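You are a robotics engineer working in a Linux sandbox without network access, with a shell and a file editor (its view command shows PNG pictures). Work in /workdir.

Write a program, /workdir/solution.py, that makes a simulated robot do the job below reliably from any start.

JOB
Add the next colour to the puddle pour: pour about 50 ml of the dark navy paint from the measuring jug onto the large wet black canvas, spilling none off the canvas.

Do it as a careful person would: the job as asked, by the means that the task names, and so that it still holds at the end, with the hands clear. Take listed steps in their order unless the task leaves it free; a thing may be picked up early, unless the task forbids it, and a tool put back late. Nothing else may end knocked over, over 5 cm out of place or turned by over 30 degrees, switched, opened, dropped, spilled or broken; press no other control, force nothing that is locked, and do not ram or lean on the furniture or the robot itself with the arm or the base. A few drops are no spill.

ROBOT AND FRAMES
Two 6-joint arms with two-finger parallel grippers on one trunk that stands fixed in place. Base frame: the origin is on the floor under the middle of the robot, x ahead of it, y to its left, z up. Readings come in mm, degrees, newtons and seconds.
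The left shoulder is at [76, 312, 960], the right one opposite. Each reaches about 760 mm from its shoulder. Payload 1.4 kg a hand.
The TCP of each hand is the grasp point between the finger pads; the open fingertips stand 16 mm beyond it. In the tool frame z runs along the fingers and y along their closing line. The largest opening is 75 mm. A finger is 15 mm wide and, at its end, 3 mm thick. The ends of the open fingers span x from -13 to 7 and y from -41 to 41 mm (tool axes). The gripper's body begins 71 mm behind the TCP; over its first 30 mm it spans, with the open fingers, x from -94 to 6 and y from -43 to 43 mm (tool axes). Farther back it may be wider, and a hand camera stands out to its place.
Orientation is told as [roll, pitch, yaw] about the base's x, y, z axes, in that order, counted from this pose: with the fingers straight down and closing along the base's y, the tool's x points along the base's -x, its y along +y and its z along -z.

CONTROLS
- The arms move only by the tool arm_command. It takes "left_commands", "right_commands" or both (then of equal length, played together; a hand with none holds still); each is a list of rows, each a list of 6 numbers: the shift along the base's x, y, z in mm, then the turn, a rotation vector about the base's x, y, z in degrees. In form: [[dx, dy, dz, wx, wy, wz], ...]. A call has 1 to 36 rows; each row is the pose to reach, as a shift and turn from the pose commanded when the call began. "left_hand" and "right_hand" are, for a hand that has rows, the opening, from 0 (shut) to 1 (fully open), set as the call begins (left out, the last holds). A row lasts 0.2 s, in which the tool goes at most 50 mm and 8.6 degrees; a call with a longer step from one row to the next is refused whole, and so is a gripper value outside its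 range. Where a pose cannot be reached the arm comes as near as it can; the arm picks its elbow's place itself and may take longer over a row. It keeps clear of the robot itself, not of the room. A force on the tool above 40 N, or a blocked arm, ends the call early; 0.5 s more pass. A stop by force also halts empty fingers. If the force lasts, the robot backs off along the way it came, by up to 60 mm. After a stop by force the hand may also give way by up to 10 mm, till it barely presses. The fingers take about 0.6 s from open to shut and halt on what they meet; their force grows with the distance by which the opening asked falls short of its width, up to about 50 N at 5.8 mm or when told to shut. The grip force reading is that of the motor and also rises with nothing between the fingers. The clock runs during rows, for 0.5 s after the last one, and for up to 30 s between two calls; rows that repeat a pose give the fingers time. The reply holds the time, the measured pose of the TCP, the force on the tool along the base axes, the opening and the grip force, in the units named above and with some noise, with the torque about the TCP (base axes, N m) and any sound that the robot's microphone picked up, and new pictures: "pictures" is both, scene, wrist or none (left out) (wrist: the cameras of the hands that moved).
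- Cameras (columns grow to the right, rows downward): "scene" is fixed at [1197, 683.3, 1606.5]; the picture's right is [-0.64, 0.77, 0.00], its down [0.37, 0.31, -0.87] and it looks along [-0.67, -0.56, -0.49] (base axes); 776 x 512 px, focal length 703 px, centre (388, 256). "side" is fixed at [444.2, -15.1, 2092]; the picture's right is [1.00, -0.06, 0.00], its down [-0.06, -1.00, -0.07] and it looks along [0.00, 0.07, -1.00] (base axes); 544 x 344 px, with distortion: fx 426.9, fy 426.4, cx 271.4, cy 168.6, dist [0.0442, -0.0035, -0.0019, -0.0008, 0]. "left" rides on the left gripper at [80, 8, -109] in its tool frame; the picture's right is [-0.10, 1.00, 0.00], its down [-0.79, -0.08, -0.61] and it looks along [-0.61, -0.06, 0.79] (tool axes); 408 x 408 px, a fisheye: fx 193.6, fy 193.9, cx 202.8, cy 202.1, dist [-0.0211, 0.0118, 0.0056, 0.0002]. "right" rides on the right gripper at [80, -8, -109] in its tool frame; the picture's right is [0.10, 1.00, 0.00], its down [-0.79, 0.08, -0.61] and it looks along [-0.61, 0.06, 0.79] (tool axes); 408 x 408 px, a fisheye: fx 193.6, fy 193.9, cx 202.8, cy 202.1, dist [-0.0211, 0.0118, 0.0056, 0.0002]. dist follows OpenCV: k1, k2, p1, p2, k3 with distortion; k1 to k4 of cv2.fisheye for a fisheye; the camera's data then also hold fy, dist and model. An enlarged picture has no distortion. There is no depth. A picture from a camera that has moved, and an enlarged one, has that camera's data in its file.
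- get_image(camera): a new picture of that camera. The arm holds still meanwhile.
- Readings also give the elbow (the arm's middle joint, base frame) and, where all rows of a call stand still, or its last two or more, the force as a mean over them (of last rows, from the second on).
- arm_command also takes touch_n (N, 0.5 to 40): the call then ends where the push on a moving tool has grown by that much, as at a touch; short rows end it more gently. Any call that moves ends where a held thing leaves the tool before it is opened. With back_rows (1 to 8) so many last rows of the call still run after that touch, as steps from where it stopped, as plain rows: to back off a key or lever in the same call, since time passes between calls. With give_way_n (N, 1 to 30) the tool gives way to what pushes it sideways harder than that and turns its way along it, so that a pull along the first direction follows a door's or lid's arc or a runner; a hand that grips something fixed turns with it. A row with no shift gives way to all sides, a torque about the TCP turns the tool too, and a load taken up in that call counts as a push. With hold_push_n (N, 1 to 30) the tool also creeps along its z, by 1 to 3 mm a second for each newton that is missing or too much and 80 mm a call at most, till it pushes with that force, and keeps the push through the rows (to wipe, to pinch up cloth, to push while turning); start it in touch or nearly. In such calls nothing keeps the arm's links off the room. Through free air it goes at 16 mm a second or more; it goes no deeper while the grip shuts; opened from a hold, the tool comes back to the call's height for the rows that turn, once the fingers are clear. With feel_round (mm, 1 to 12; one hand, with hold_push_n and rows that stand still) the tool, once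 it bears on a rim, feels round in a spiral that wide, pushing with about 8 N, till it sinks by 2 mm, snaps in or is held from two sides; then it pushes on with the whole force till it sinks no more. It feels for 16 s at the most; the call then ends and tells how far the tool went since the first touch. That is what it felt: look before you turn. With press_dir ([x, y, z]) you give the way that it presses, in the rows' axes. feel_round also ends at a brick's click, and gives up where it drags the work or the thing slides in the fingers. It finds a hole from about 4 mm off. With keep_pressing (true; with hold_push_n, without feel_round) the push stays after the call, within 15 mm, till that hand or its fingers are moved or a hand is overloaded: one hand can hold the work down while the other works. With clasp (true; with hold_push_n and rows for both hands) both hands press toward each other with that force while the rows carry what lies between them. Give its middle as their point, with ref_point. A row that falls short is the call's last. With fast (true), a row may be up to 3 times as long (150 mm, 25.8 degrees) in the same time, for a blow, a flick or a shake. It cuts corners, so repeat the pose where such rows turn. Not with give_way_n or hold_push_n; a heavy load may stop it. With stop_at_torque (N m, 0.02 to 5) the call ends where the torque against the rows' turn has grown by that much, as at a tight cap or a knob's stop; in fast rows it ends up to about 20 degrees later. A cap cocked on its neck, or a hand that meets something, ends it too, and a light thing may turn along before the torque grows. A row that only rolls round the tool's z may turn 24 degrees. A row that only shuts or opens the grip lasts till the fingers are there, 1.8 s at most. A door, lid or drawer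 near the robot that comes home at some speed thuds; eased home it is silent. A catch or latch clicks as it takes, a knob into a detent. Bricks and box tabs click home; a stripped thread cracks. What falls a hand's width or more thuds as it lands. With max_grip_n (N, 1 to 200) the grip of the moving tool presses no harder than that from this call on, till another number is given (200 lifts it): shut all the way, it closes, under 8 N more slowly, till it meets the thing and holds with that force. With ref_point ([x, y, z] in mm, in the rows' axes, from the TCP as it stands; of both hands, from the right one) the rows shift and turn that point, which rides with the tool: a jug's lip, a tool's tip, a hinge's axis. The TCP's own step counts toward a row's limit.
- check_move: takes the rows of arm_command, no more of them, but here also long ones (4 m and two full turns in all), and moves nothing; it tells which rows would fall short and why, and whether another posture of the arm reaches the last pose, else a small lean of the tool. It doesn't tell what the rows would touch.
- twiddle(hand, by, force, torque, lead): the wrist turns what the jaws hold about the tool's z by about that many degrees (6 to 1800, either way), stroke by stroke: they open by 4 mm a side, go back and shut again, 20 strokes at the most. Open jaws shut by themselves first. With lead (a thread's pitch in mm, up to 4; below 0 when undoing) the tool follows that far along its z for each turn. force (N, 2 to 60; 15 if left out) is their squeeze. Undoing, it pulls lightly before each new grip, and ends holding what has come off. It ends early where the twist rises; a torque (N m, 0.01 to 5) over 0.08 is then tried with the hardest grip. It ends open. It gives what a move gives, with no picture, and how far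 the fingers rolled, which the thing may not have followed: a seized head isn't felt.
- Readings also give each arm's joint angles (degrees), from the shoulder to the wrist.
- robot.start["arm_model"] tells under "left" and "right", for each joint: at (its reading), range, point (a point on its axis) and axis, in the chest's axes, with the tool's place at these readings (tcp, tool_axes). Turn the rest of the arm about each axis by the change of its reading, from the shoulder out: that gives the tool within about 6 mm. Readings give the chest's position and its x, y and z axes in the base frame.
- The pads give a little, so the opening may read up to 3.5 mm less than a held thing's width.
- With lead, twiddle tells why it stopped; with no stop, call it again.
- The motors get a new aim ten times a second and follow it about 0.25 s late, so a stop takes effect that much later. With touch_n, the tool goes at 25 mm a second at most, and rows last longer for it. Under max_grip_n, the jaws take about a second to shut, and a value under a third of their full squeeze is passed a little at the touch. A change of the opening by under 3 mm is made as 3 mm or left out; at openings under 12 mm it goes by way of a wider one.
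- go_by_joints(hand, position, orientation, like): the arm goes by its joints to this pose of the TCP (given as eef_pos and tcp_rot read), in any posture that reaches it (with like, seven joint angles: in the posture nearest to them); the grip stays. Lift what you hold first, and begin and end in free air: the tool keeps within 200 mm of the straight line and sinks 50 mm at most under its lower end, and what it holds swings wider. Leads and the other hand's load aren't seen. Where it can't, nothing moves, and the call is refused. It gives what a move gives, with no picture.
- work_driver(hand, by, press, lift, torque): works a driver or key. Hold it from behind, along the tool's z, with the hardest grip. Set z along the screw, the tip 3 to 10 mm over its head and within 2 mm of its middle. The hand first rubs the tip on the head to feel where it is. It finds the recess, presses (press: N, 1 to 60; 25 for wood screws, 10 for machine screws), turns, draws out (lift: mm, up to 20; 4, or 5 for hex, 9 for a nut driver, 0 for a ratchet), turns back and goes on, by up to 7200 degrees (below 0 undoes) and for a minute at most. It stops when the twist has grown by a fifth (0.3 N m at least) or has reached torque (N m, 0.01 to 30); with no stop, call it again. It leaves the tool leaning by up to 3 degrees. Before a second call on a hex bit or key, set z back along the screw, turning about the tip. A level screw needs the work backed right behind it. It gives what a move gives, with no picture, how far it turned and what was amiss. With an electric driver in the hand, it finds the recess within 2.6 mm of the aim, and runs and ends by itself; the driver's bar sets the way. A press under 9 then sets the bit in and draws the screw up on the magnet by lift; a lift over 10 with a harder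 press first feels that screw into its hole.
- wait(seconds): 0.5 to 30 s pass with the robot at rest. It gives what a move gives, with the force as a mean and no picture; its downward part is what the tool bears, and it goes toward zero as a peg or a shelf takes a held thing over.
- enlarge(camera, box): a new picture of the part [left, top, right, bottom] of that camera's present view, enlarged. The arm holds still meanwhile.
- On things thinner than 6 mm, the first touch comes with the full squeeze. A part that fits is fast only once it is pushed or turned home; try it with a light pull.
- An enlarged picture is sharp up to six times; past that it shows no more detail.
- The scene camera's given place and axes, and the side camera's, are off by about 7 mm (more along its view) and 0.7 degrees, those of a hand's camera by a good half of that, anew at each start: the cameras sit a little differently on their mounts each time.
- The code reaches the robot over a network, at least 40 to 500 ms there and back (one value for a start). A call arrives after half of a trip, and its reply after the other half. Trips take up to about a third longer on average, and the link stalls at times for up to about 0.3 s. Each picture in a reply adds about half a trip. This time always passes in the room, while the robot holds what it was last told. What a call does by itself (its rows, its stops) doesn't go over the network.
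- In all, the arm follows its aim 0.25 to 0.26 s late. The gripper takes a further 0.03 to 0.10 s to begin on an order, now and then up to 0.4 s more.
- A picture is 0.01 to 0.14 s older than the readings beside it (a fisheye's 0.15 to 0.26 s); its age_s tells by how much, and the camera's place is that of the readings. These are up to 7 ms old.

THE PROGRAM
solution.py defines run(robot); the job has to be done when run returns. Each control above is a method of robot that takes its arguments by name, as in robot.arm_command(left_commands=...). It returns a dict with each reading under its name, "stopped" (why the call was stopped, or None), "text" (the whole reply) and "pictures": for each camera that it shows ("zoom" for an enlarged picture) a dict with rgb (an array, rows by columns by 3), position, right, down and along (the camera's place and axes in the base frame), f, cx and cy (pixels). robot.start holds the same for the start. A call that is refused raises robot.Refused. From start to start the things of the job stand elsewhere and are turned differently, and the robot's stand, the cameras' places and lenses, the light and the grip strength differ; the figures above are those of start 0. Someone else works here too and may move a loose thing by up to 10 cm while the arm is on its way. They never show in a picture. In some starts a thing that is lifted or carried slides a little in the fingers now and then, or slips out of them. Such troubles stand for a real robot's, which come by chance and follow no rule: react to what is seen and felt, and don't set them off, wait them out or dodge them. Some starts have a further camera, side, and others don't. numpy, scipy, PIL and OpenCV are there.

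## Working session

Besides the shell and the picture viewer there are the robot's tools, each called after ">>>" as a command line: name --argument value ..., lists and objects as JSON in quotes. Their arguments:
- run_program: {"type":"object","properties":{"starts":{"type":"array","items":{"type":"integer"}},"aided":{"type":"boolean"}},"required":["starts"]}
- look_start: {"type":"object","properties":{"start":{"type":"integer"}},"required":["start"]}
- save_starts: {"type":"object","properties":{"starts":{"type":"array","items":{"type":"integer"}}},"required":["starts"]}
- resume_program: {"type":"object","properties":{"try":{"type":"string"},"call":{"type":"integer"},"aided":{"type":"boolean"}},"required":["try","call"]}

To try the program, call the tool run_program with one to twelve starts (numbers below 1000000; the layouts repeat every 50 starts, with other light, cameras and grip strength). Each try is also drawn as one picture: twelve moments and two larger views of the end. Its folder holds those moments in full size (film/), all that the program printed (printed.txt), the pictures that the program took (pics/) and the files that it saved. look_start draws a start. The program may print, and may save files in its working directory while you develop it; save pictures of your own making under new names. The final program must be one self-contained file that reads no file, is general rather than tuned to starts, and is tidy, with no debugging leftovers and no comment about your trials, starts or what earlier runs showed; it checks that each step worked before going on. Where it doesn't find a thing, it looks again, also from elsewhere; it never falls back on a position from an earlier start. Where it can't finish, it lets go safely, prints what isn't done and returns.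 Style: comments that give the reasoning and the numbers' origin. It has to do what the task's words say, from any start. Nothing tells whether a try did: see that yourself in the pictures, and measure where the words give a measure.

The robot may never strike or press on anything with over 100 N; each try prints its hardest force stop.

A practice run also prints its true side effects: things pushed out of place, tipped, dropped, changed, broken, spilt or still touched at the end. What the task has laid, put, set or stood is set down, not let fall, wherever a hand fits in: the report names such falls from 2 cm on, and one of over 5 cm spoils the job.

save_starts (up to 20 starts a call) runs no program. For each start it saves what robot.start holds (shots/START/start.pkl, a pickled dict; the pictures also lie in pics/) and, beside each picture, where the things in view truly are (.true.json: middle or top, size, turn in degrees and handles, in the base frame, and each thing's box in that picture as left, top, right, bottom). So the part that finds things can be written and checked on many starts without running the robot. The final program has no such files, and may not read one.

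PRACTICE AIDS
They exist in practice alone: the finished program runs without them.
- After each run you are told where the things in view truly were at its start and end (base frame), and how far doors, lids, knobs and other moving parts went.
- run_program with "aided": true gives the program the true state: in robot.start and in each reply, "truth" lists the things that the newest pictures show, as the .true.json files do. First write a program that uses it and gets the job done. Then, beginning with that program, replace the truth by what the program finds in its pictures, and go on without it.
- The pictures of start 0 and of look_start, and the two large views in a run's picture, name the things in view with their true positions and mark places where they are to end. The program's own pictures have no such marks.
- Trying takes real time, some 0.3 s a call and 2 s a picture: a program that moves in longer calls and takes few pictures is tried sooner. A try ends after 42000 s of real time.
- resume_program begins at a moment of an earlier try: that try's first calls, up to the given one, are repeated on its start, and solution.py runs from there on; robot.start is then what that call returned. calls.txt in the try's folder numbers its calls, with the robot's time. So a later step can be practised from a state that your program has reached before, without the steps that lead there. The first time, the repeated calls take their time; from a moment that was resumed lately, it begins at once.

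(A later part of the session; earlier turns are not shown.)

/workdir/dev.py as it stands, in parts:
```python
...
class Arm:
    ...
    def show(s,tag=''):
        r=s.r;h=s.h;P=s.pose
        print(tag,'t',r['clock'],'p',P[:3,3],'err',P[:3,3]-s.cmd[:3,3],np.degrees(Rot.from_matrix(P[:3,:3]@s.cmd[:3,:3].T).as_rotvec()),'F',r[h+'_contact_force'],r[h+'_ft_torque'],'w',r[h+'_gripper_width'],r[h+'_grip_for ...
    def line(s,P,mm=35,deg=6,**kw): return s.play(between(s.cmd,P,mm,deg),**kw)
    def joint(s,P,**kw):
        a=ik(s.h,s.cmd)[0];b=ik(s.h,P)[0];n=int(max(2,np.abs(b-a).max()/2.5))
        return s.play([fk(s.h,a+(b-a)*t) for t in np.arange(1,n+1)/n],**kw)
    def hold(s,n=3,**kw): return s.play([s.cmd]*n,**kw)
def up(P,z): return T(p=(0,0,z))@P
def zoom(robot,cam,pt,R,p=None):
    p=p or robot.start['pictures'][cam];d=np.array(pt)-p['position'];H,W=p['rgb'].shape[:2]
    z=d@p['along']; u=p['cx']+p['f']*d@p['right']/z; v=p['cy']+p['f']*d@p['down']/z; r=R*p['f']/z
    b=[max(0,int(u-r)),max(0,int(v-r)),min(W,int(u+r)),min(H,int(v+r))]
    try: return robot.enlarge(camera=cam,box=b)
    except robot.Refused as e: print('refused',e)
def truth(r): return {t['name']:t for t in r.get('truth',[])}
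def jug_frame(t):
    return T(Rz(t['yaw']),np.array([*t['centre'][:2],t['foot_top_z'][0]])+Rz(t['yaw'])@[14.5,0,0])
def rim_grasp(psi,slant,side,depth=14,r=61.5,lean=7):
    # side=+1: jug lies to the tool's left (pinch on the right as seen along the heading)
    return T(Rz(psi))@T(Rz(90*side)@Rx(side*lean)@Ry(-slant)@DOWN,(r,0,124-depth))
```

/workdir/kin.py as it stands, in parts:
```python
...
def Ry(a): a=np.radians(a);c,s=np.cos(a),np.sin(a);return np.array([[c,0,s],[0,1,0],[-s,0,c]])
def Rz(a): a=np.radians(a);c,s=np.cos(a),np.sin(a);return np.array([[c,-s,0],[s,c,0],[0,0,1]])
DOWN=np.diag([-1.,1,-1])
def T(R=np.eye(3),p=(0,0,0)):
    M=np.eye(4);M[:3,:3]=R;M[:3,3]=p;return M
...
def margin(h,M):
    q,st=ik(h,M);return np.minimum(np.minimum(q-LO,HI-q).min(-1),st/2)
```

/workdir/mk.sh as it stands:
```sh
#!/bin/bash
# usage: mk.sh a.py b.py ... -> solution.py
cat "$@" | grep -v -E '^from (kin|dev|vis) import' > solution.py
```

View /workdir/v/a.png

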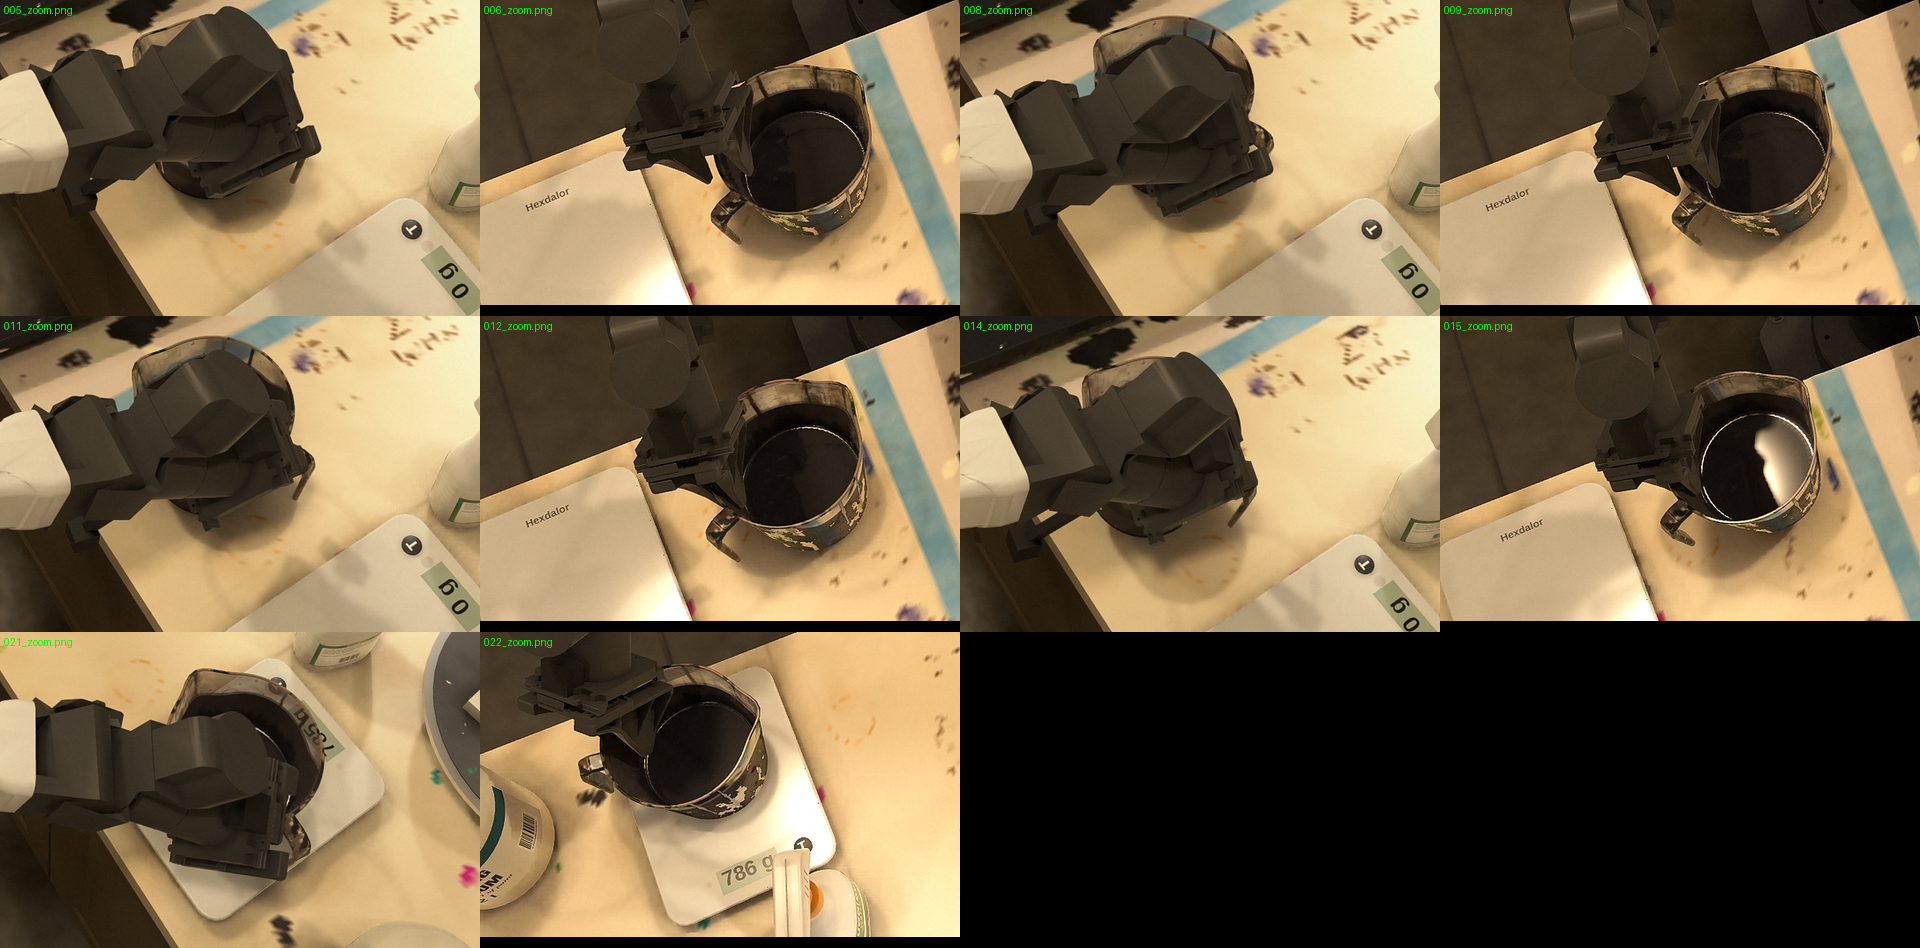

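View /workdir/v/b.png

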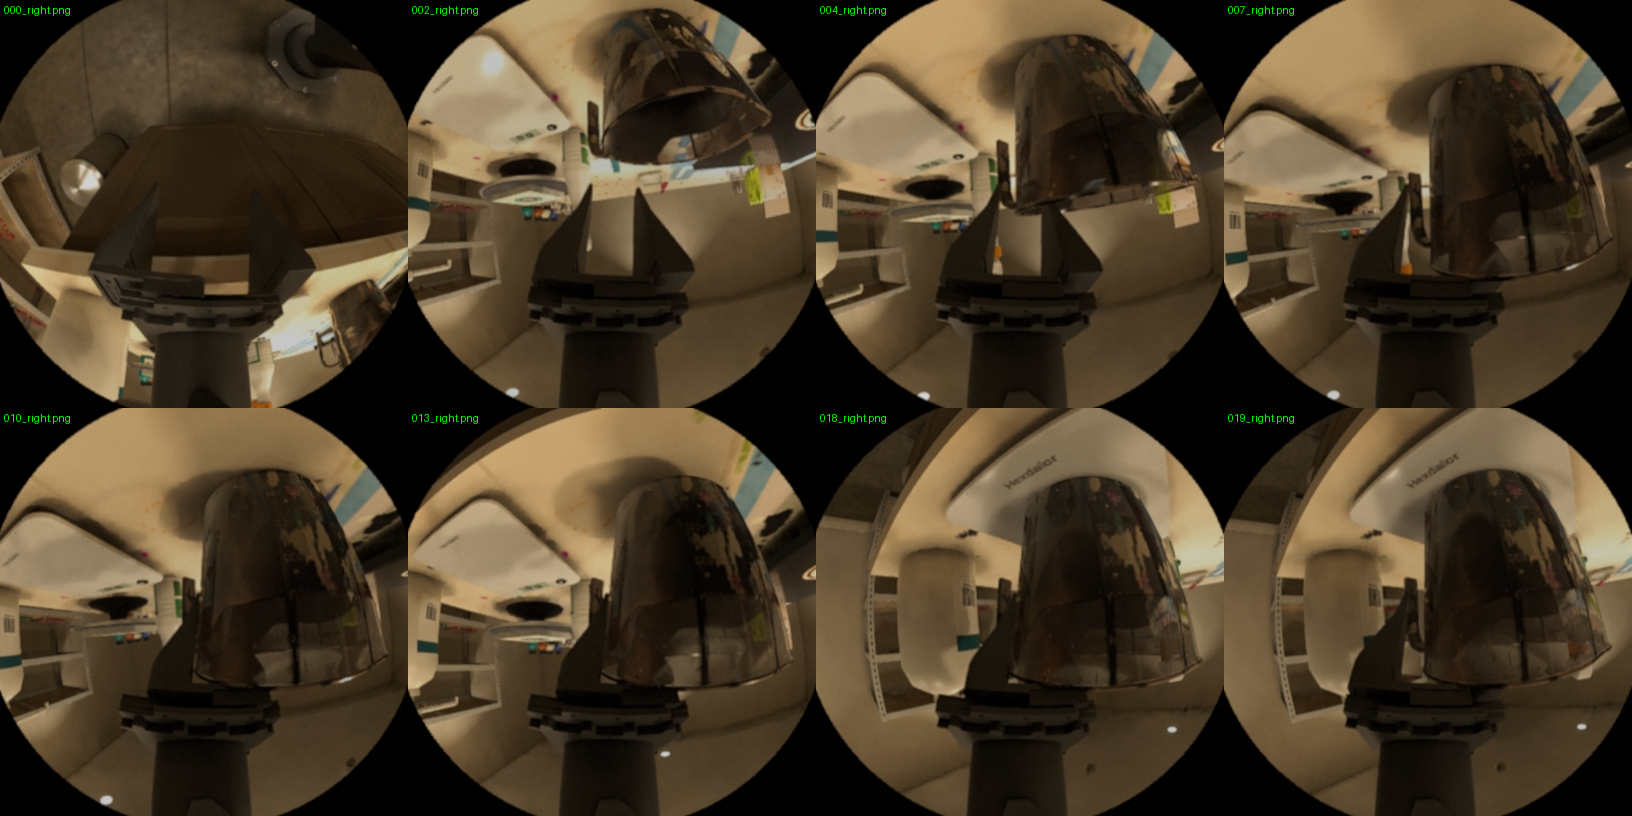

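```bash
cd /workdir
cat > e2.py <<'E'
from dev import *
def run(robot):
    A=Arm(robot,'right');A.show('start')
    A.hold(3)
    P0=A.cmd
    for dz in (40,80,120,80,40,60,62,64,66,64,62,60): A.line(up(P0,dz))
    P=T(Ry(-50)@DOWN,[450,-350,1150]);A.joint(P)
    for d in ([20,0,0],[0,0,0],[-20,0,0],[0,0,0],[0,20,0],[0,0,0],[0,-20,0],[0,0,0],[0,0,30],[0,0,0],[0,0,-30],[0,0,0]): A.line(T(p=d)@P)
    for a in (10,0,-10,0,1,2,3,2,1,0): print(a,end=' ');A.line(P@T(Rz(a)))
    A.r=robot.wait(seconds=5);A.show('wait')
    P=T(Ry(-80)@DOWN,[760,-300,1200]);A.joint(P)
    A.line(up(P,-30));A.line(P)
    print(A.line(T(p=[70,0,0])@P)['text'][-500:])
    A.line(P);A.line(up(P,-30));A.line(P)
    print(robot.check_move(right_commands=[[0,0,0,0,0,0],[200,0,0,0,0,0]]))
E
./mk.sh kin.py dev.py e2.py
```

```text
(no output)
```

>>> run_program --starts '[2]' --aided true

```text
start 2: the program ran to its end; ended at 55 s after 45 calls; force stops 0; side effects: none; picture: runs/007_start2/film.png
truly, at the start (base frame, mm): measuring jug middle [513.0, -289.0, 962.0], turned 115.0 degrees; large wet canvas middle [656.0, 116.0, 925.0], turned 173.0 degrees; kitchen scale middle [525.0, -500.0, 909.0], turned 92.0 degrees; pouring medium jug middle [485.0, -725.0, 1007.0], turned 90.0 degrees; kitchen scale tare button middle [609.0, -442.0, 919.0], slid to -0.0 (shut 0.0, open 2.0); white paint cup middle [542.0, 546.0, 948.0], turned 90.0 degrees; pouring medium pump middle [508.0, -725.0, 1145.0], slid to -0.0 (shut 0.0, open 22.0); water spray bottle middle [700.0, -435.0, 1012.0], turned 165.0 degrees; magenta paint cup middle [659.0, 566.0, 947.0], turned 90.0 degrees
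truly, at the end (base frame, mm): measuring jug middle [513.0, -289.0, 962.0], turned 115.0 degrees; large wet canvas middle [656.0, 116.0, 925.0], turned 173.0 degrees; water spray bottle trigger middle [730.0, -443.0, 1080.0], turned to -0.0 degrees (shut 0.0, open 20.0); water spray bottle middle [700.0, -435.0, 1012.0], turned 165.0 degrees; kitchen scale tare button middle [609.0, -442.0, 919.0], slid to -0.0 (shut 0.0, open 2.0); white paint cup middle [542.0, 546.0, 948.0], turned 90.0 degrees; kitchen scale middle [525.0, -500.0, 909.0], turned 92.0 degrees; plastic swipe spreader middle [895.0, -419.0, 905.0], turned 174.0 degrees; small wet canvas middle [805.0, -625.0, 979.0], turned 98.0 degrees; spinner plate middle [805.0, -625.0, 964.0], turned to -0.0 degrees (shut 0.0, open 360.0); paint spinner middle [805.0, -625.0, 925.0], turned 90.0 degrees; magenta paint cup middle [659.0, 566.0, 947.0], turned 90.0 degrees
truly, parts that move: kitchen scale tare button slides from 0 (shut) to 2 (open) mm: -0 at the start, -0 to -0 on the way, -0 at the end; pouring medium pump slides from 0 (shut) to 22 (open) mm: -0 at the start, -0 to -0 on the way, -0 at the end; water spray bottle trigger turns from 0 (shut) to 20 (open) degrees: -0 at the start, -0 to -0 on the way, -0 at the end; spinner plate turns from 0 (shut) to 360 (open) degrees: -0 at the start, -0 to -0 on the way, -0 at the end
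.3]
 t 54.7 p [ 657.7 -301.5 1179.8] err [-102.3   -1.5  -20.2] [-0.24 -0.8   0.12] F [-4.6, -0.6, -4.3] [-0.07, -0.14, 0.0] w 75.0 0.1 q [-0.2 22.8 67.7  8.8  0.3 -0.3]
{'stopped': None, 'text': 'right hand would fall short: row 2 (row 2: the arm is stretched; short by 129.0 mm and 0.0 degrees; no clear posture reaches the last pose from here)', 'right hand would fall short': 'row 2 (row 2: the arm is stretched; short by 129.0 mm and 0.0 degrees; no clear posture reaches the last pose from here)', 'truth': [{'name': 'measuring jug', 'centre': [513.0, -289.0, 962.0], 'size': [162.0, 133.0, 124.0], 'yaw': 115.0, 'tilt': 0, 'foot_top_z': [900.0, 1024.0], 'handles': [[545.0, -358.0, 972.0]]}, {'name': 'large wet canvas', 'centre': [656.0, 116.0, 925.0], 'size': [610.0, 466.0, 50.0], 'yaw': 173.0, 'tilt': 0, 'foot_top_z': [900.0, 950.0]}, {'name': 'water spray bottle trigger', 'centre': [730.0, -443.0, 1080.0], 'handles': [[736.0, -445.0, 1075.0]], 'moves': 'turns', 'axis': [0.26, 0.97, 0.0], 'pivot': [726.0, -442.0, 1103.0], 'now': -0.0, 'shut_open': [0.0, 20.0]}, {'name': 'water spray bottle', 'centre': [700.0, -435.0, 1012.0], 'size': [99.0, 52.0, 225.0], 'yaw': 165.0, 'tilt': 0, 'foot_top_z': [900.0, 1125.0]}, {'name': 'kitchen scale tare button', 'centre': [609.0, -442.0, 919.0], 'handles': [[609.0, -442.0, 921.0]], 'moves': 'slides', 'axis': [0.0, 0.0, -1.0], 'now': -0.0, 'shut_open': [0.0, 2.0]}, {'name': 'white paint cup', 'centre': [542.0, 546.0, 948.0], 'size': [66.0, 66.0, 96.0], 'yaw': 90.0, 'tilt': 0, 'foot_top_z': [900.0, 996.0]}, {'name': 'kitchen scale', 'centre': [525.0, -500.0, 909.0], 'size': [170.0, 220.0, 18.0], 'yaw': 92.0, 'tilt': 0, 'foot_top_z': [900.0, 918.0]}, {'name': 'plastic swipe spreader', 'centre': [895.0, -419.0, 905.0], 'size': [130.0, 13.0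, 92.0], 'yaw': 174.0, 'tilt': 86, 'foot_top_z': [895.0, 915.0]}, {'name': 'small wet canvas', 'centre': [805.0, -625.0, 979.0], 'size': [150.0, 150.0, 17.0], 'yaw': 98.0, 'tilt': 0, 'foot_top_z': [971.0, 988.0]}, {'name': 'spinner plate', 'centre': [805.0, -625.0, 964.0], 'moves': 'turns', 'axis': [0.0, 0.0, 1.0], 'pivot': [805.0, -625.0, 900.0], 'now': -0.0, 'shut_open': [0.0, 360.0]}, {'name': 'paint spinner', 'centre': [805.0, -625.0, 925.0], 'size': [174.0, 174.0, 50.0], 'yaw': 90.0, 'tilt': 0, 'foot_top_z': [900.0, 950.0]}, {'name': 'magenta paint cup', 'centre': [659.0, 566.0, 947.0], 'size': [72.0, 72.0, 94.0], 'yaw': 90.0, 'tilt': 0, 'foot_top_z': [900.0, 994.0]}], 'pictures': {}}
```

```bash
cd /workdir && head -n -1 runs/007_start2/printed.txt | sed 's/ w 7[45].[0-9] [0-9.]*//' | cut -c1-200
```

```text
start t 0.0 p [ 294.1 -559.6  885.7] err [0. 0. 0.] [0. 0. 0.] F [-0.4, 0.7, -0.7] [0.06, -0.01, 0.01] q [-43.2  26.5  93.4  60.    0.3 -43.1]
 t 1.2 p [ 294.1 -559.5  885.7] err [0.  0.1 0. ] [ 0.1 -0.   0. ] F [-1.0, 0.5, 0.0] [0.0, -0.01, -0.01] q [-43.2  26.5  93.4  60.    0.3 -43.1]
 t 2.3 p [ 293.3 -558.2  919.7] err [-0.8  1.4 -6. ] [ 0.7  0.7 -0. ] F [-1.2, 0.5, -2.7] [-0.01, -0.03, 0.02] q [-43.1  25.5  87.1  68.3   0.3 -43. ]
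 t 3.3 p [ 293.9 -558.   959.2] err [-0.2  1.6 -6.5] [0.8 0.7 0.1] F [0.1, -0.4, -1.8] [-0.03, -0.02, 0.01] q [-43.   24.9  79.   77.1   0.3 -42.9]
 t 4.4 p [ 294.2 -558.7 1005.4] err [ 0.1  0.9 -0.3] [-0.  -0.1  0. ] F [-4.3, 4.2, -3.3] [0.0, -0.04, 0.01] q [-43.   24.9  68.3  86.7   0.3 -42.9]
 t 5.4 p [ 296.3 -559.4  964.4] err [ 2.2  0.2 -1.3] [0.3 0.2 0.1] F [3.7, -3.7, 2.4] [0.02, 0.06, 0.02] q [-42.9  24.9  77.7  77.7   0.3 -43. ]
 t 6.5 p [ 295.5 -559.4  927.3] err [1.4 0.2 1.6] [ 0.1 -0.   0.1] F [2.6, -3.2, 1.7] [0.03, 0.06, -0.03] q [-43.   24.9  86.1  69.    0.3 -43. ]
 t 7.3 p [ 293.  -557.5  939.3] err [-1.1  2.1 -6.4] [0.8 0.7 0.1] F [-2.1, 1.5, -3.3] [-0.02, -0.02, -0.02] q [-43.   24.8  83.6  72.6   0.3 -43. ]
 t 8.2 p [ 293.4 -557.7  941.3] err [-0.7  1.9 -6.4] [0.7 0.6 0.1] F [0.5, 0.2, -1.1] [-0.02, -0.04, 0.02] q [-43.   24.8  83.2  72.9   0.3 -43. ]
 t 9.1 p [ 293.9 -558.7  944.3] err [-0.2  0.9 -5.4] [ 0.6  0.5 -0. ] F [0.0, -0.2, -1.0] [-0.01, -0.04, -0.02] q [-43.1  24.8  82.5  73.4   0.3 -43. ]
 t 9.9 p [ 293.9 -558.1  945.9] err [-0.2  1.5 -5.8] [0.6 0.6 0.1] F [-0.5, 0.8, -1.5] [0.0, -0.02, -0.02] q [-43.   24.8  82.2  73.8   0.3 -43. ]
 t 10.8 p [ 294.1 -558.5  945.9] err [ 0.   1.1 -3.8] [0.5 0.5 0.1] F [4.0, -4.3, 0.8] [0.03, 0.02, 0.01] q [-43.   24.7  82.2  73.7   0.3 -43. ]
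 t 11.6 p [ 294.2 -559.2  945.1] err [ 0.1  0.4 -2.6] [0.4 0.4 0. ] F [3.2, -3.1, 0.0] [-0.01, 0.01, 0.0] q [-43.1  24.7  82.3  73.5   0.3 -43. ]
 t 12.5 p [ 294.8 -559.3  944.3] err [ 0.7  0.3 -1.4] [0.4 0.3 0. ] F [2.9, -2.2, 0.8] [0.04, -0.01, -0.02] q [-43.1  24.8  82.4  73.2   0.3 -43. ]
 t 15.9 p [ 449.7 -352.  1143. ] err [-0.3 -2.  -7. ] [-0.13  1.5  -0.25] F [-1.9, -0.8, -4.7] [-0.02, 0.03, 0.05] q [-9.9 -0.6 78.2 54.3  7.1 -6.5]
 t 16.8 p [ 467.  -351.  1150.3] err [-3.  -1.   0.3] [-0.19  0.2  -0.03] F [-6.7, 0.7, -6.5] [-0.03, -0.02, 0.03] q [-9.4  2.6 73.9 54.   7.1 -6.2]
 t 17.6 p [ 451.5 -349.8 1148.1] err [ 1.5  0.2 -1.9] [-0.06  0.5  -0.08] F [5.3, -0.9, 5.6] [0.0, 0.07, -0.03] q [-9.6 -0.7 77.6 54.   7.1 -6.3]
 t 18.5 p [ 431.1 -348.9 1150.5] err [1.1 1.1 0.5] [-0.13  0.1  -0.15] F [4.1, -0.1, 5.1] [0.0, 0.02, -0.01] q [-10.1  -5.2  81.5  54.1   7.5  -6.5]
 t 19.4 p [ 447.  -349.9 1146.6] err [-3.   0.1 -3.4] [0.  0.6 0. ] F [-4.2, 0.5, -5.1] [-0.04, 0.04, 0.0] q [-9.8 -1.7 78.8 53.9  7.4 -6.4]
 t 20.2 p [ 448.8 -330.9 1146.3] err [-1.2 -0.9 -3.7] [-0.   0.8  0.1] F [2.4, -1.2, 1.6] [0.05, 0.07, 0.08] q [-6.1 -1.7 78.8 53.9  4.7 -4.1]
 t 21.1 p [ 448.8 -349.4 1152.2] err [-1.2  0.6  2.2] [-0.13 -0.2  -0.15] F [-3.4, 1.9, -4.6] [-0.01, -0.04, -0.12] q [-9.6 -1.5 77.9 53.9  7.1 -6.1]
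 t 21.9 p [ 449.9 -369.5 1150.6] err [-0.1  0.5  0.6] [-0.13 -0.1  -0.25] F [-2.4, 2.0, -1.3] [0.02, -0.02, -0.05] q [-13.3  -0.4  77.   54.1   9.9  -8.6]
 t 22.8 p [ 452.5 -351.8 1151. ] err [ 2.5 -1.8  1. ] [-0.06  0.1   0.12] F [0.0, -0.3, 1.1] [0.03, -0.03, 0.03] q [-10.   -0.4  76.8  54.1   7.7  -6.6]
 t 23.8 p [ 449.8 -350.1 1182.7] err [-0.2 -0.1  2.7] [-0.13 -0.4   0.15] F [-4.3, 0.8, -4.7] [-0.02, -0.06, 0.04] q [-9.8  2.6 65.7 61.7  7.6 -6.5]
 t 24.9 p [ 451.9 -350.5 1148.8] err [ 1.9 -0.5 -1.2] [-0.   0.6  0.1] F [4.0, -1.3, 3.9] [0.02, 0.08, 0.01] q [-9.8 -0.3 76.9 54.5  7.5 -6.5]
 t 26.0 p [ 451.9 -350.5 1119.1] err [ 1.9 -0.5 -0.9] [-0.   0.6  0.1] F [5.7, -1.2, 5.7] [0.02, 0.09, 0.03] q [-9.8 -3.2 87.  47.2  7.5 -6.4]
 t 27.1 p [ 450.1 -349.9 1150.8] err [0.1 0.1 0.8] [-0.13 -0.3   0.15] F [-4.7, 0.4, -5.1] [0.0, -0.1, 0.0] q [-9.7 -1.5 78.3 53.3  7.4 -6.4]
10  t 28.3 p [ 449.4 -349.1 1151.1] err [-0.6  0.9  1.1] [-0.42 -0.33  0.37] F [1.0, 0.6, -0.1] [-0.05, 0.02, 0.05] q [-11.   -1.5  78.2  53.4   8.5   2.4]
0  t 29.6 p [ 449.9 -349.8 1150. ] err [-0.1  0.2  0. ] [ 0.32 -0.   -0.22] F [-0.9, -0.7, -1.1] [0.03, 0.0, -0.02] q [-9.8 -1.3 78.  53.7  7.5 -5.9]
-10  t 30.8 p [ 450.4 -351.3 1148.6] err [ 0.4 -1.3 -1.4] [0.46 0.3  0.06] F [2.3, -0.5, 3.3] [0.05, 0.07, 0.03] q [ -8.7  -1.4  78.5  53.6   7.  -15.4]
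0  t 32.1 p [ 449.4 -350.3 1148.5] err [-0.6 -0.3 -1.5] [-0.07  0.2   0.32] F [-0.1, 1.3, -1.0] [-0.06, 0.03, 0.02] q [-9.9 -1.4 78.4 53.6  7.8 -6.7]
1  t 32.9 p [ 449.3 -350.2 1148.6] err [-0.7 -0.2 -1.4] [-0.25  0.1   0.26] F [2.6, 1.0, 3.1] [-0.07, 0.05, -0.04] q [-9.9 -1.4 78.4 53.6  7.6 -5.8]
2  t 33.8 p [ 449.  -349.3 1149.4] err [-1.   0.7 -0.6] [-0.18  0.07  0.19] F [-3.5, 1.0, -4.0] [-0.05, -0.02, 0.0] q [-10.   -1.4  78.2  53.7   7.7  -4.7]
3  t 34.7 p [ 449.2 -348.8 1149.9] err [-0.8  1.2 -0.1] [-0.11  0.01  0.43] F [1.6, -0.5, 2.3] [0.01, 0.1, 0.06] q [-10.1  -1.4  78.2  53.7   7.9  -3.9]
2  t 35.5 p [ 449.2 -349.2 1149.8] err [-0.8  0.8 -0.2] [0.14 0.05 0.18] F [-1.3, 0.5, -0.6] [0.02, -0.02, -0.01] q [-10.1  -1.4  78.1  53.8   8.   -4.5]
1  t 36.4 p [ 449.2 -349.3 1149.8] err [-0.8  0.7 -0.2] [ 0.52  0.07 -0.03] F [-1.4, -0.1, -2.2] [0.01, -0.04, 0.0] q [-10.   -1.4  78.1  53.8   8.   -5.1]
0  t 37.3 p [ 449.2 -350.3 1149.7] err [-0.8 -0.3 -0.3] [0.26 0.1  0.01] F [-0.4, 0.3, -0.9] [0.03, -0.01, -0.02] q [-9.9 -1.4 78.1 53.8  7.7 -6.2]
wait t 43.0 p [ 449.3 -350.2 1149.8] err [-0.7 -0.2 -0.2] [ 0.19  0.1  -0.07] F [0.1, 0.1, -1.4] [0.03, -0.02, -0.04] q [-9.9 -1.4 78.1 53.8  7.7 -6.2]
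 t 48.7 p [ 725.9 -303.6 1177.7] err [-1.9  -3.6   0.91] [-0.24 -0.1   0.02] F [5.1, -0.7, 2.3] [-0.05, 0.05, -0.02] q [-0.4 49.9 22.1 27.9  0.4 -0.3]
 t 49.6 p [ 727.2 -303.1 1181.3] err [-32.8  -3.1  11.3] [-0.25 -0.9   0.02] F [-4.0, -0.5, -1.4] [0.01, -0.02, 0.07] q [-0.3 50.5 20.8 27.8  0.3 -0.3]
 t 50.5 p [ 726.5 -303.1 1183.6] err [-33.5  -3.1 -16.4] [-0.25 -1.    0.02] F [-6.9, -0.8, -2.6] [-0.04, -0.11, 0.05] q [-0.3 51.2 18.9 28.9  0.3 -0.3]
 t 51.3 p [ 727.1 -303.1 1182.7] err [-102.9   -3.1  -17.3] [-0.25 -0.9   0.02] F [-3.0, -0.2, 0.0] [-0.02, -0.07, 0.04] q [-0.3 51.7 18.3 29.1  0.3 -0.3]
rce: [-3.0, -0.2, 0.0]
right_ft_torque: [-0.02, -0.07, 0.04]
right_gripper_width: 75.0
right_grip_force: 0.0
right_joint angles: [-0.3, 51.7, 0.0, 18.3, 29.1, 89.7, -0.3]
right_elbow: [287.0, -301.0, 1124.2]
right hand out of reach, approached as far as the arm can: row 1 (row 1: the arm is stretched; short by 17.0 mm and 0.0 degrees)
right joints allow a turn about the tool's z of: [110.0, -110.0]
chest position: [-0.0, 0.1, 959.9]
chest axes: [[1.0, 0.0, 0.0], [0.0, 1.0, 0.0], [0.0, 0.0, 1.0]]
 t 52.6 p [ 660.2 -301.3 1169.6] err [-99.8  -1.3 -30.4] [-0.23  1.1   0.12] F [10.2, -0.2, 4.5] [-0.04, 0.11, 0.03] q [-0.2 24.  66.4 10.7  0.3 -0.3]
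 t 53.6 p [ 660.8 -301.2 1140.3] err [-99.2  -1.2 -29.7] [-0.24  0.8   0.12] F [6.6, -0.1, 2.9] [-0.01, 0.06, 0.04] q [-0.2 22.7 75.3  2.8  0.3 -0.3]
 t 54.7 p [ 657.7 -301.5 1179.8] err [-102.3   -1.5  -20.2] [-0.24 -0.8   0.12] F [-4.6, -0.6, -4.3] [-0.07, -0.14, 0.0] q [-0.2 22.8 67.7  8.8  0.3 -0.3]
```

```bash
cd /workdir
cat >> dev.py <<'E'
def jt(r):
    t=truth(r).get('measuring jug')
    return t and (t['centre'],t['yaw'],t['tilt'],t['foot_top_z'],t['handles'][0])
LIP=np.array([76,0,124.])
def tilted(lip,yaw,th):
    R=Rz(yaw)@Ry(th);return T(R,np.array(lip)-R@LIP)
def biased(A,P):
    M=A.pose;return T(A.cmd[:3,:3]@M[:3,:3].T@P[:3,:3],P[:3,3]+A.cmd[:3,3]-M[:3,3])
E
cat > e3.py <<'E'
from dev import *
def run(robot):
    tr=truth(robot.start);J=jug_frame(tr['measuring jug']);A=Arm(robot,'right')
    c=tr['large wet canvas'];pud=np.array([*c['centre'][:2],950])+Rz(c['yaw'])@[60,52,0]
    G=rim_grasp(145,45,1,depth=22,r=60);P=J@G
    A.line(up(A.cmd,90))
    A.joint(T(Ry(-50)@DOWN,[400,-400,1150]))
    A.joint(up(P,100),hand=0.45,pictures='wrist')
    A.line(P,mm=15,pictures='wrist')
    r=A.hold(5,hand=0,pictures='wrist');print(jt(r))
    r=A.line(up(P,120),mm=15,pictures='wrist');print(jt(r))
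    r=A.line(biased(A,up(P,100)),mm=15,pictures='wrist');print(jt(r))
    def pp(yaw,th): return tilted(pud+[0,0,max(60,124*np.cos(np.radians(th))-26*np.sin(np.radians(th))+45)],yaw,th)@G
    yaw=max(range(-180,180,5),key=lambda y:margin('right',[pp(y,t) for t in range(0,80,10)]).min())
    print(yaw,margin('right',[pp(yaw,t) for t in range(0,80,10)]))
    A.line(biased(A,pp(yaw,0)),mm=20,deg=3)
    r=A.line(biased(A,pp(yaw,0)),pictures='both');print(jt(r))
    for th in (20,35,40,43,46,48,50,52,54,56):
        r=A.line(biased(A,pp(yaw,th)),deg=2)
        robot.wait(seconds=1.5)
        r=robot.get_image(camera='right');print(th,jt(r))
        zoom(robot,'scene',pud+[0,0,50],150);zoom(robot,'side',pud+[0,0,50],150)
    r=A.line(biased(A,pp(yaw,25)),deg=3)
    r=A.line(biased(A,pp(yaw,0)),deg=3)
    sc=np.array(tr['kitchen scale']['centre'])
    J2=T(Rz(tr['measuring jug']['yaw']-30),[sc[0]-25,sc[1],918])
    A.line(biased(A,up(J@G,100)),mm=20,deg=3)
    A.line(biased(A,up(J2@G,42)),mm=20,deg=3)
    r=A.line(up(J2@G,0),mm=8)
    r=A.hold(5,hand=.45)
    A.line(up(A.cmd,100))
    zoom(robot,'side',sc,150)
    zoom(robot,'scene',pud,150);zoom(robot,'side',pud,150)
E
./mk.sh kin.py dev.py e3.py
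```

```text
(no output)
```

>>> run_program --starts '[2]' --aided true

```text
start 2: the program ran to its end; ended at 97 s after 70 calls; force stops 0; side effects: medium jug tipped; medium jug on the floor; spilled 7 ml or g; spilled 7 ml, and the words allow no drop; medium jug was pushed out of place; something was spilt; picture: runs/008_start2/film.png
truly, at the start (base frame, mm): measuring jug middle [513.0, -289.0, 962.0], turned 115.0 degrees; large wet canvas middle [656.0, 116.0, 925.0], turned 173.0 degrees; kitchen scale middle [525.0, -500.0, 909.0], turned 92.0 degrees; pouring medium jug middle [485.0, -725.0, 1007.0], turned 90.0 degrees; kitchen scale tare button middle [609.0, -442.0, 919.0], slid to -0.0 (shut 0.0, open 2.0); white paint cup middle [542.0, 546.0, 948.0], turned 90.0 degrees; pouring medium pump middle [508.0, -725.0, 1145.0], slid to -0.0 (shut 0.0, open 22.0); water spray bottle middle [700.0, -435.0, 1012.0], turned 165.0 degrees; magenta paint cup middle [659.0, 566.0, 947.0], turned 90.0 degrees
truly, at the end (base frame, mm): measuring jug middle [437.0, -685.0, 962.0], turned 98.0 degrees; large wet canvas middle [656.0, 116.0, 925.0], turned 173.0 degrees; kitchen scale middle [525.0, -499.0, 909.0], turned 92.0 degrees; white paint cup middle [542.0, 546.0, 948.0], turned 90.0 degrees; kitchen scale tare button middle [608.0, -441.0, 919.0], slid to -0.0 (shut 0.0, open 2.0); water spray bottle middle [700.0, -435.0, 1012.0], turned 165.0 degrees; small wet canvas middle [805.0, -625.0, 979.0], turned 98.0 degrees; spinner plate middle [805.0, -625.0, 964.0], turned to -0.0 degrees (shut 0.0, open 360.0); water spray bottle trigger middle [730.0, -443.0, 1080.0], turned to -0.0 degrees (shut 0.0, open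 20.0); paint spinner middle [805.0, -625.0, 925.0], turned 90.0 degrees; magenta paint cup middle [659.0, 566.0, 947.0], turned 90.0 degrees
truly, parts that move: kitchen scale tare button slides from 0 (shut) to 2 (open) mm: -0 at the start, -0 to -0 on the way, -0 at the end; pouring medium pump slides from 0 (shut) to 22 (open) mm: -0 at the start, -0 to -0 on the way, -0 at the end; water spray bottle trigger turns from 0 (shut) to 20 (open) degrees: -0 at the start, -0 to -0 on the way, -0 at the end; spinner plate turns from 0 (shut) to 360 (open) degrees: -0 at the start, -0 to -0 on the way, -0 at the end
1.6 q [ 31.6  51.   15.   66.2 -39.5  17.4]
54 ([606.0, -59.0, 1058.0], 114.0, 20, [967.0, 1150.0], [633.0, -121.0, 1093.0])
 t 63.3 p [ 583.7  -82.4 1106.5] err [-309.81 -915.89 -419.83] [-37.11  -7.89  -5.73] F [-0.1, -0.1, -1.9] [-0.17, 0.19, 0.04] w 5.5 51.8 q [ 33.4  51.9  16.   62.9 -43.6  14.5]
56 ([610.0, -52.0, 1056.0], 115.0, 25, [961.0, 1151.0], [637.0, -111.0, 1096.0])
 t 66.9 p [ 583.7  -82.2 1106.4] err [-336.89 -944.03 -442.77] [-38.06  -9.3   -5.14] F [0.3, 0.5, -2.9] [-0.17, 0.21, 0.04] w 5.5 51.5 q [ 33.4  51.9  16.   62.9 -43.6  14.5]
 t 68.2 p [ 584.2  -82.9 1106.4] err [-364.5  -970.66 -433.37] [-60.69 -22.37  -6.94] F [1.9, 1.5, -3.4] [-0.2, 0.2, -0.04] w 5.5 51.6 q [ 33.3  51.6  16.6  62.6 -43.6  14.9]
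 t 73.0 p [ 493.7 -335.9 1096.6] err [-367.26 -971.61 -438.77] [-59.4  -20.15  -6.78] F [-0.2, 2.4, -7.9] [-0.32, -0.02, -0.1] w 5.5 51.6 q [-6.8  9.4 75.8 51.4  3.1  8.6]
 t 77.1 p [ 481.9 -548.3 1088.5] err [-346.79 -973.95 -412.27] [-61.8  -11.35  17.76] F [-0.9, 1.3, -6.2] [-0.51, -0.52, 0.0] w 5.5 52.6 q [-28.2  44.9  17.5  84.7  -4.6  -7.5]
STOPPED clock: 93.4
left_eef_pos: [235.2, 461.1, 1033.9]
left_tcp_rot: [0.0, 0.6, 0.4]
left_contact_force: [-0.2, -0.7, 0.6]
left_ft_torque: [-0.02, -0.05, 0.01]
left_gripper_width: 75.0
left_grip_force: 0.1
left_joint angles: [-36.2, 1.5, 0.0, 90.8, 88.1, 90.3, -35.8]
left_elbow: [81.9, 315.9, 1224.1]
right_eef_pos: [399.9, -730.5, 1007.6]
right_tcp_rot: [-3.7, -45.5, -22.6]
right_contact_force: [0.5, -0.9, 4.1]
right_ft_torque: [0.72, 0.12, 0.1]
right_gripper_width: 5.5
right_grip_force: 52.6
right_joint angles: [-55.8, 34.1, 0.0, 62.5, 41.3, 70.5, -24.0]
right_elbow: [154.0, -439.1, 1179.1]
right joints allow a turn about the tool's z of: [150.0, -90.0]
chest position: [-0.1, 0.2, 959.9]
chest axes: [[1.0, 0.0, 0.0001], [0.0, 1.0, -0.0001], [-0.0001, 0.0001, 1.0]]
stops so far: 1
stopped in row 36 (right hand): the arm was blocked; the commanded pose is now the measured one
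 t 93.4 p [ 399.9 -730.5 1007.6] err [-332.82 -902.24 -367.53] [-50.04 -16.41  11.88] F [0.5, -0.9, 4.1] [0.72, 0.12, 0.1] w 5.5 52.6 q [-55.8  34.1  62.5  41.3  19.5 -24. ]
 t 95.2 p [ 398.1 -740.6 1009.2] err [-334.62 -912.34 -365.93] [-53.41 -15.02  12.84] F [-1.6, 1.9, 0.9] [0.12, -0.06, 0.0] w 33.6 0.0 q [-55.7  34.1  62.8  39.4  17.3 -26. ]
 t 96.7 p [ 399.9 -743.1 1089.8] err [-332.82 -914.84 -385.33] [-54.24 -15.27  12.74] F [-2.2, 4.7, -2.2] [-0.03, -0.11, 0.0] w 33.6 0.0 q [-55.7  48.   19.   68.4  17.2 -26. ]
```

```bash
cd /workdir && head -22 runs/008_start2/printed.txt | cut -c1-190
```

```text
 t 1.4 p [ 293.9 -559.1  968.4] err [-0.2  0.5 -7.3] [ 0.6  0.6 -0. ] F [0.5, 1.2, -2.8] [-0.03, -0.04, -0.03] w 75.0 0.0 q [-43.1  24.9  76.7  79.1   0.3 -43. ]
 t 4.5 p [ 399.6 -402.8 1148.3] err [-0.4 -2.8 -1.7] [ 0.   0.8 -0.2] F [2.9, -1.5, 4.5] [-0.07, 0.09, -0.01] w 75.0 0.1 q [-22.9  -7.2  82.9  57.4  17.  -15.3]
 t 6.9 p [ 493.  -336.  1101.1] err [-3.45 -1.05 -0.9 ] [-0.23  0.36  0.13] F [-2.8, 0.2, -2.3] [-0.01, 0.06, 0.07] w 34.0 0.0 q [-6.4  7.9 77.4 49.7  2.3  7.2]
 t 9.7 p [ 496.9 -335.7 1001.6] err [ 0.45 -0.75 -0.4 ] [-0.09  0.31  0.17] F [3.0, -0.4, 0.1] [0.02, 0.07, 0.02] w 34.0 0.1 q [ -6.3   6.  102.5  26.4   2.4   7.3]
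 t 11.6 p [ 495.5 -337.8 1000.1] err [-0.95 -2.85 -1.9 ] [-0.99  0.58  0.06] F [2.6, -0.4, 2.4] [-0.14, 0.26, 0.02] w 5.5 52.0 q [ -6.3   5.9 102.7  26.5   1.6   6.8]
([514.0, -290.0, 965.0], 113.0, 5, [894.0, 1036.0], [543.0, -360.0, 971.0])
 t 14.7 p [ 484.1 -338.8 1097.6] err [-12.35  -3.85 -24.4 ] [-1.28  5.43 -0.1 ] F [-4.8, -0.3, -8.6] [-0.3, -0.06, 0.0] w 5.5 51.8 q [-6.2 10.6 72.2 57.   0.9  6.4]
([500.0, -291.0, 1061.0], 112.0, 5, [991.0, 1131.0], [529.0, -361.0, 1064.0])
 t 15.8 p [ 499.  -337.2 1091.3] err [ -9.81  -6.11 -35.1 ] [-1.52  7.56 -0.14] F [4.6, 0.0, -2.0] [-0.32, 0.15, -0.04] w 5.5 51.8 q [-6.3 10.2 75.9 50.5  2.   7.3]
([517.0, -288.0, 1055.0], 113.0, 5, [984.0, 1126.0], [546.0, -359.0, 1059.0])
115 [-25.43 -27.19 -26.68 -23.71 -17.99  -9.16   2.24  10.75]
 t 19.8 p [ 578.8 -133.  1092.5] err [-42.82 -82.84 -39.6 ] [-4.01  7.74  1.09] F [2.7, 0.2, -2.8] [-0.32, 0.17, 0.1] w 5.5 52.3 q [ 21.3  48.8  15.3  73.4 -17.8  24.9]
 t 20.6 p [ 578.9 -133.  1091.1] err [ -75.73 -159.57  -45.5 ] [-6.67  8.09  2.11] F [2.5, -0.7, -3.7] [-0.3, 0.08, 0.07] w 5.5 52.0 q [ 21.4  48.7  15.7  73.3 -18.1  25. ]
([596.0, -90.0, 1050.0], 114.0, 3, [984.0, 1116.0], [626.0, -159.0, 1059.0])
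 t 21.9 p [ 578.8 -131.5 1090.4] err [-108.73 -234.82  -79.86] [ 8.6  16.49  4.3 ] F [2.3, 0.2, -3.4] [-0.31, 0.13, 0.04] w 5.5 52.3 q [ 21.7  48.7  16.   73.1 -18.7  25.2]
20 ([596.0, -88.0, 1049.0], 114.0, 3, [984.0, 1115.0], [626.0, -157.0, 1059.0])
 t 26.1 p [ 578.6 -128.9 1089.1] err [-137.7  -316.53 -126.18] [36.89 30.2   7.48] F [1.8, 0.7, -4.5] [-0.29, 0.09, 0.02] w 5.5 52.9 q [ 22.4  49.   15.9  73.  -19.9  25.1]
35 ([596.0, -86.0, 1047.0], 114.0, 3, [981.0, 1114.0], [627.0, -155.0, 1058.0])
 t 30.6 p [ 578.1 -125.4 1092.3] err [-165.02 -399.38 -170.75] [68.36 44.4  11.01] F [0.3, -0.3, -3.5] [-0.24, 0.11, 0.02] w 5.5 51.5 q [ 23.3  48.2  17.2  71.9 -21.8  24.4]
40 ([596.0, -83.0, 1050.0], 114.0, 4, [981.0, 1119.0], [626.0, -152.0, 1063.0])
 t 35.0 p [ 577.2 -122.8 1095. ] err [-191.76 -482.79 -212.97] [101.84  57.94  14.49] F [1.5, -0.1, -3.2] [-0.26, 0.19, 0.04] w 5.5 52.0 q [ 24.2  49.   15.3  72.6 -23.6  24.2]
43 ([596.0, -82.0, 1052.0], 114.0, 5, [980.0, 1123.0], [626.0, -150.0, 1067.0])
```

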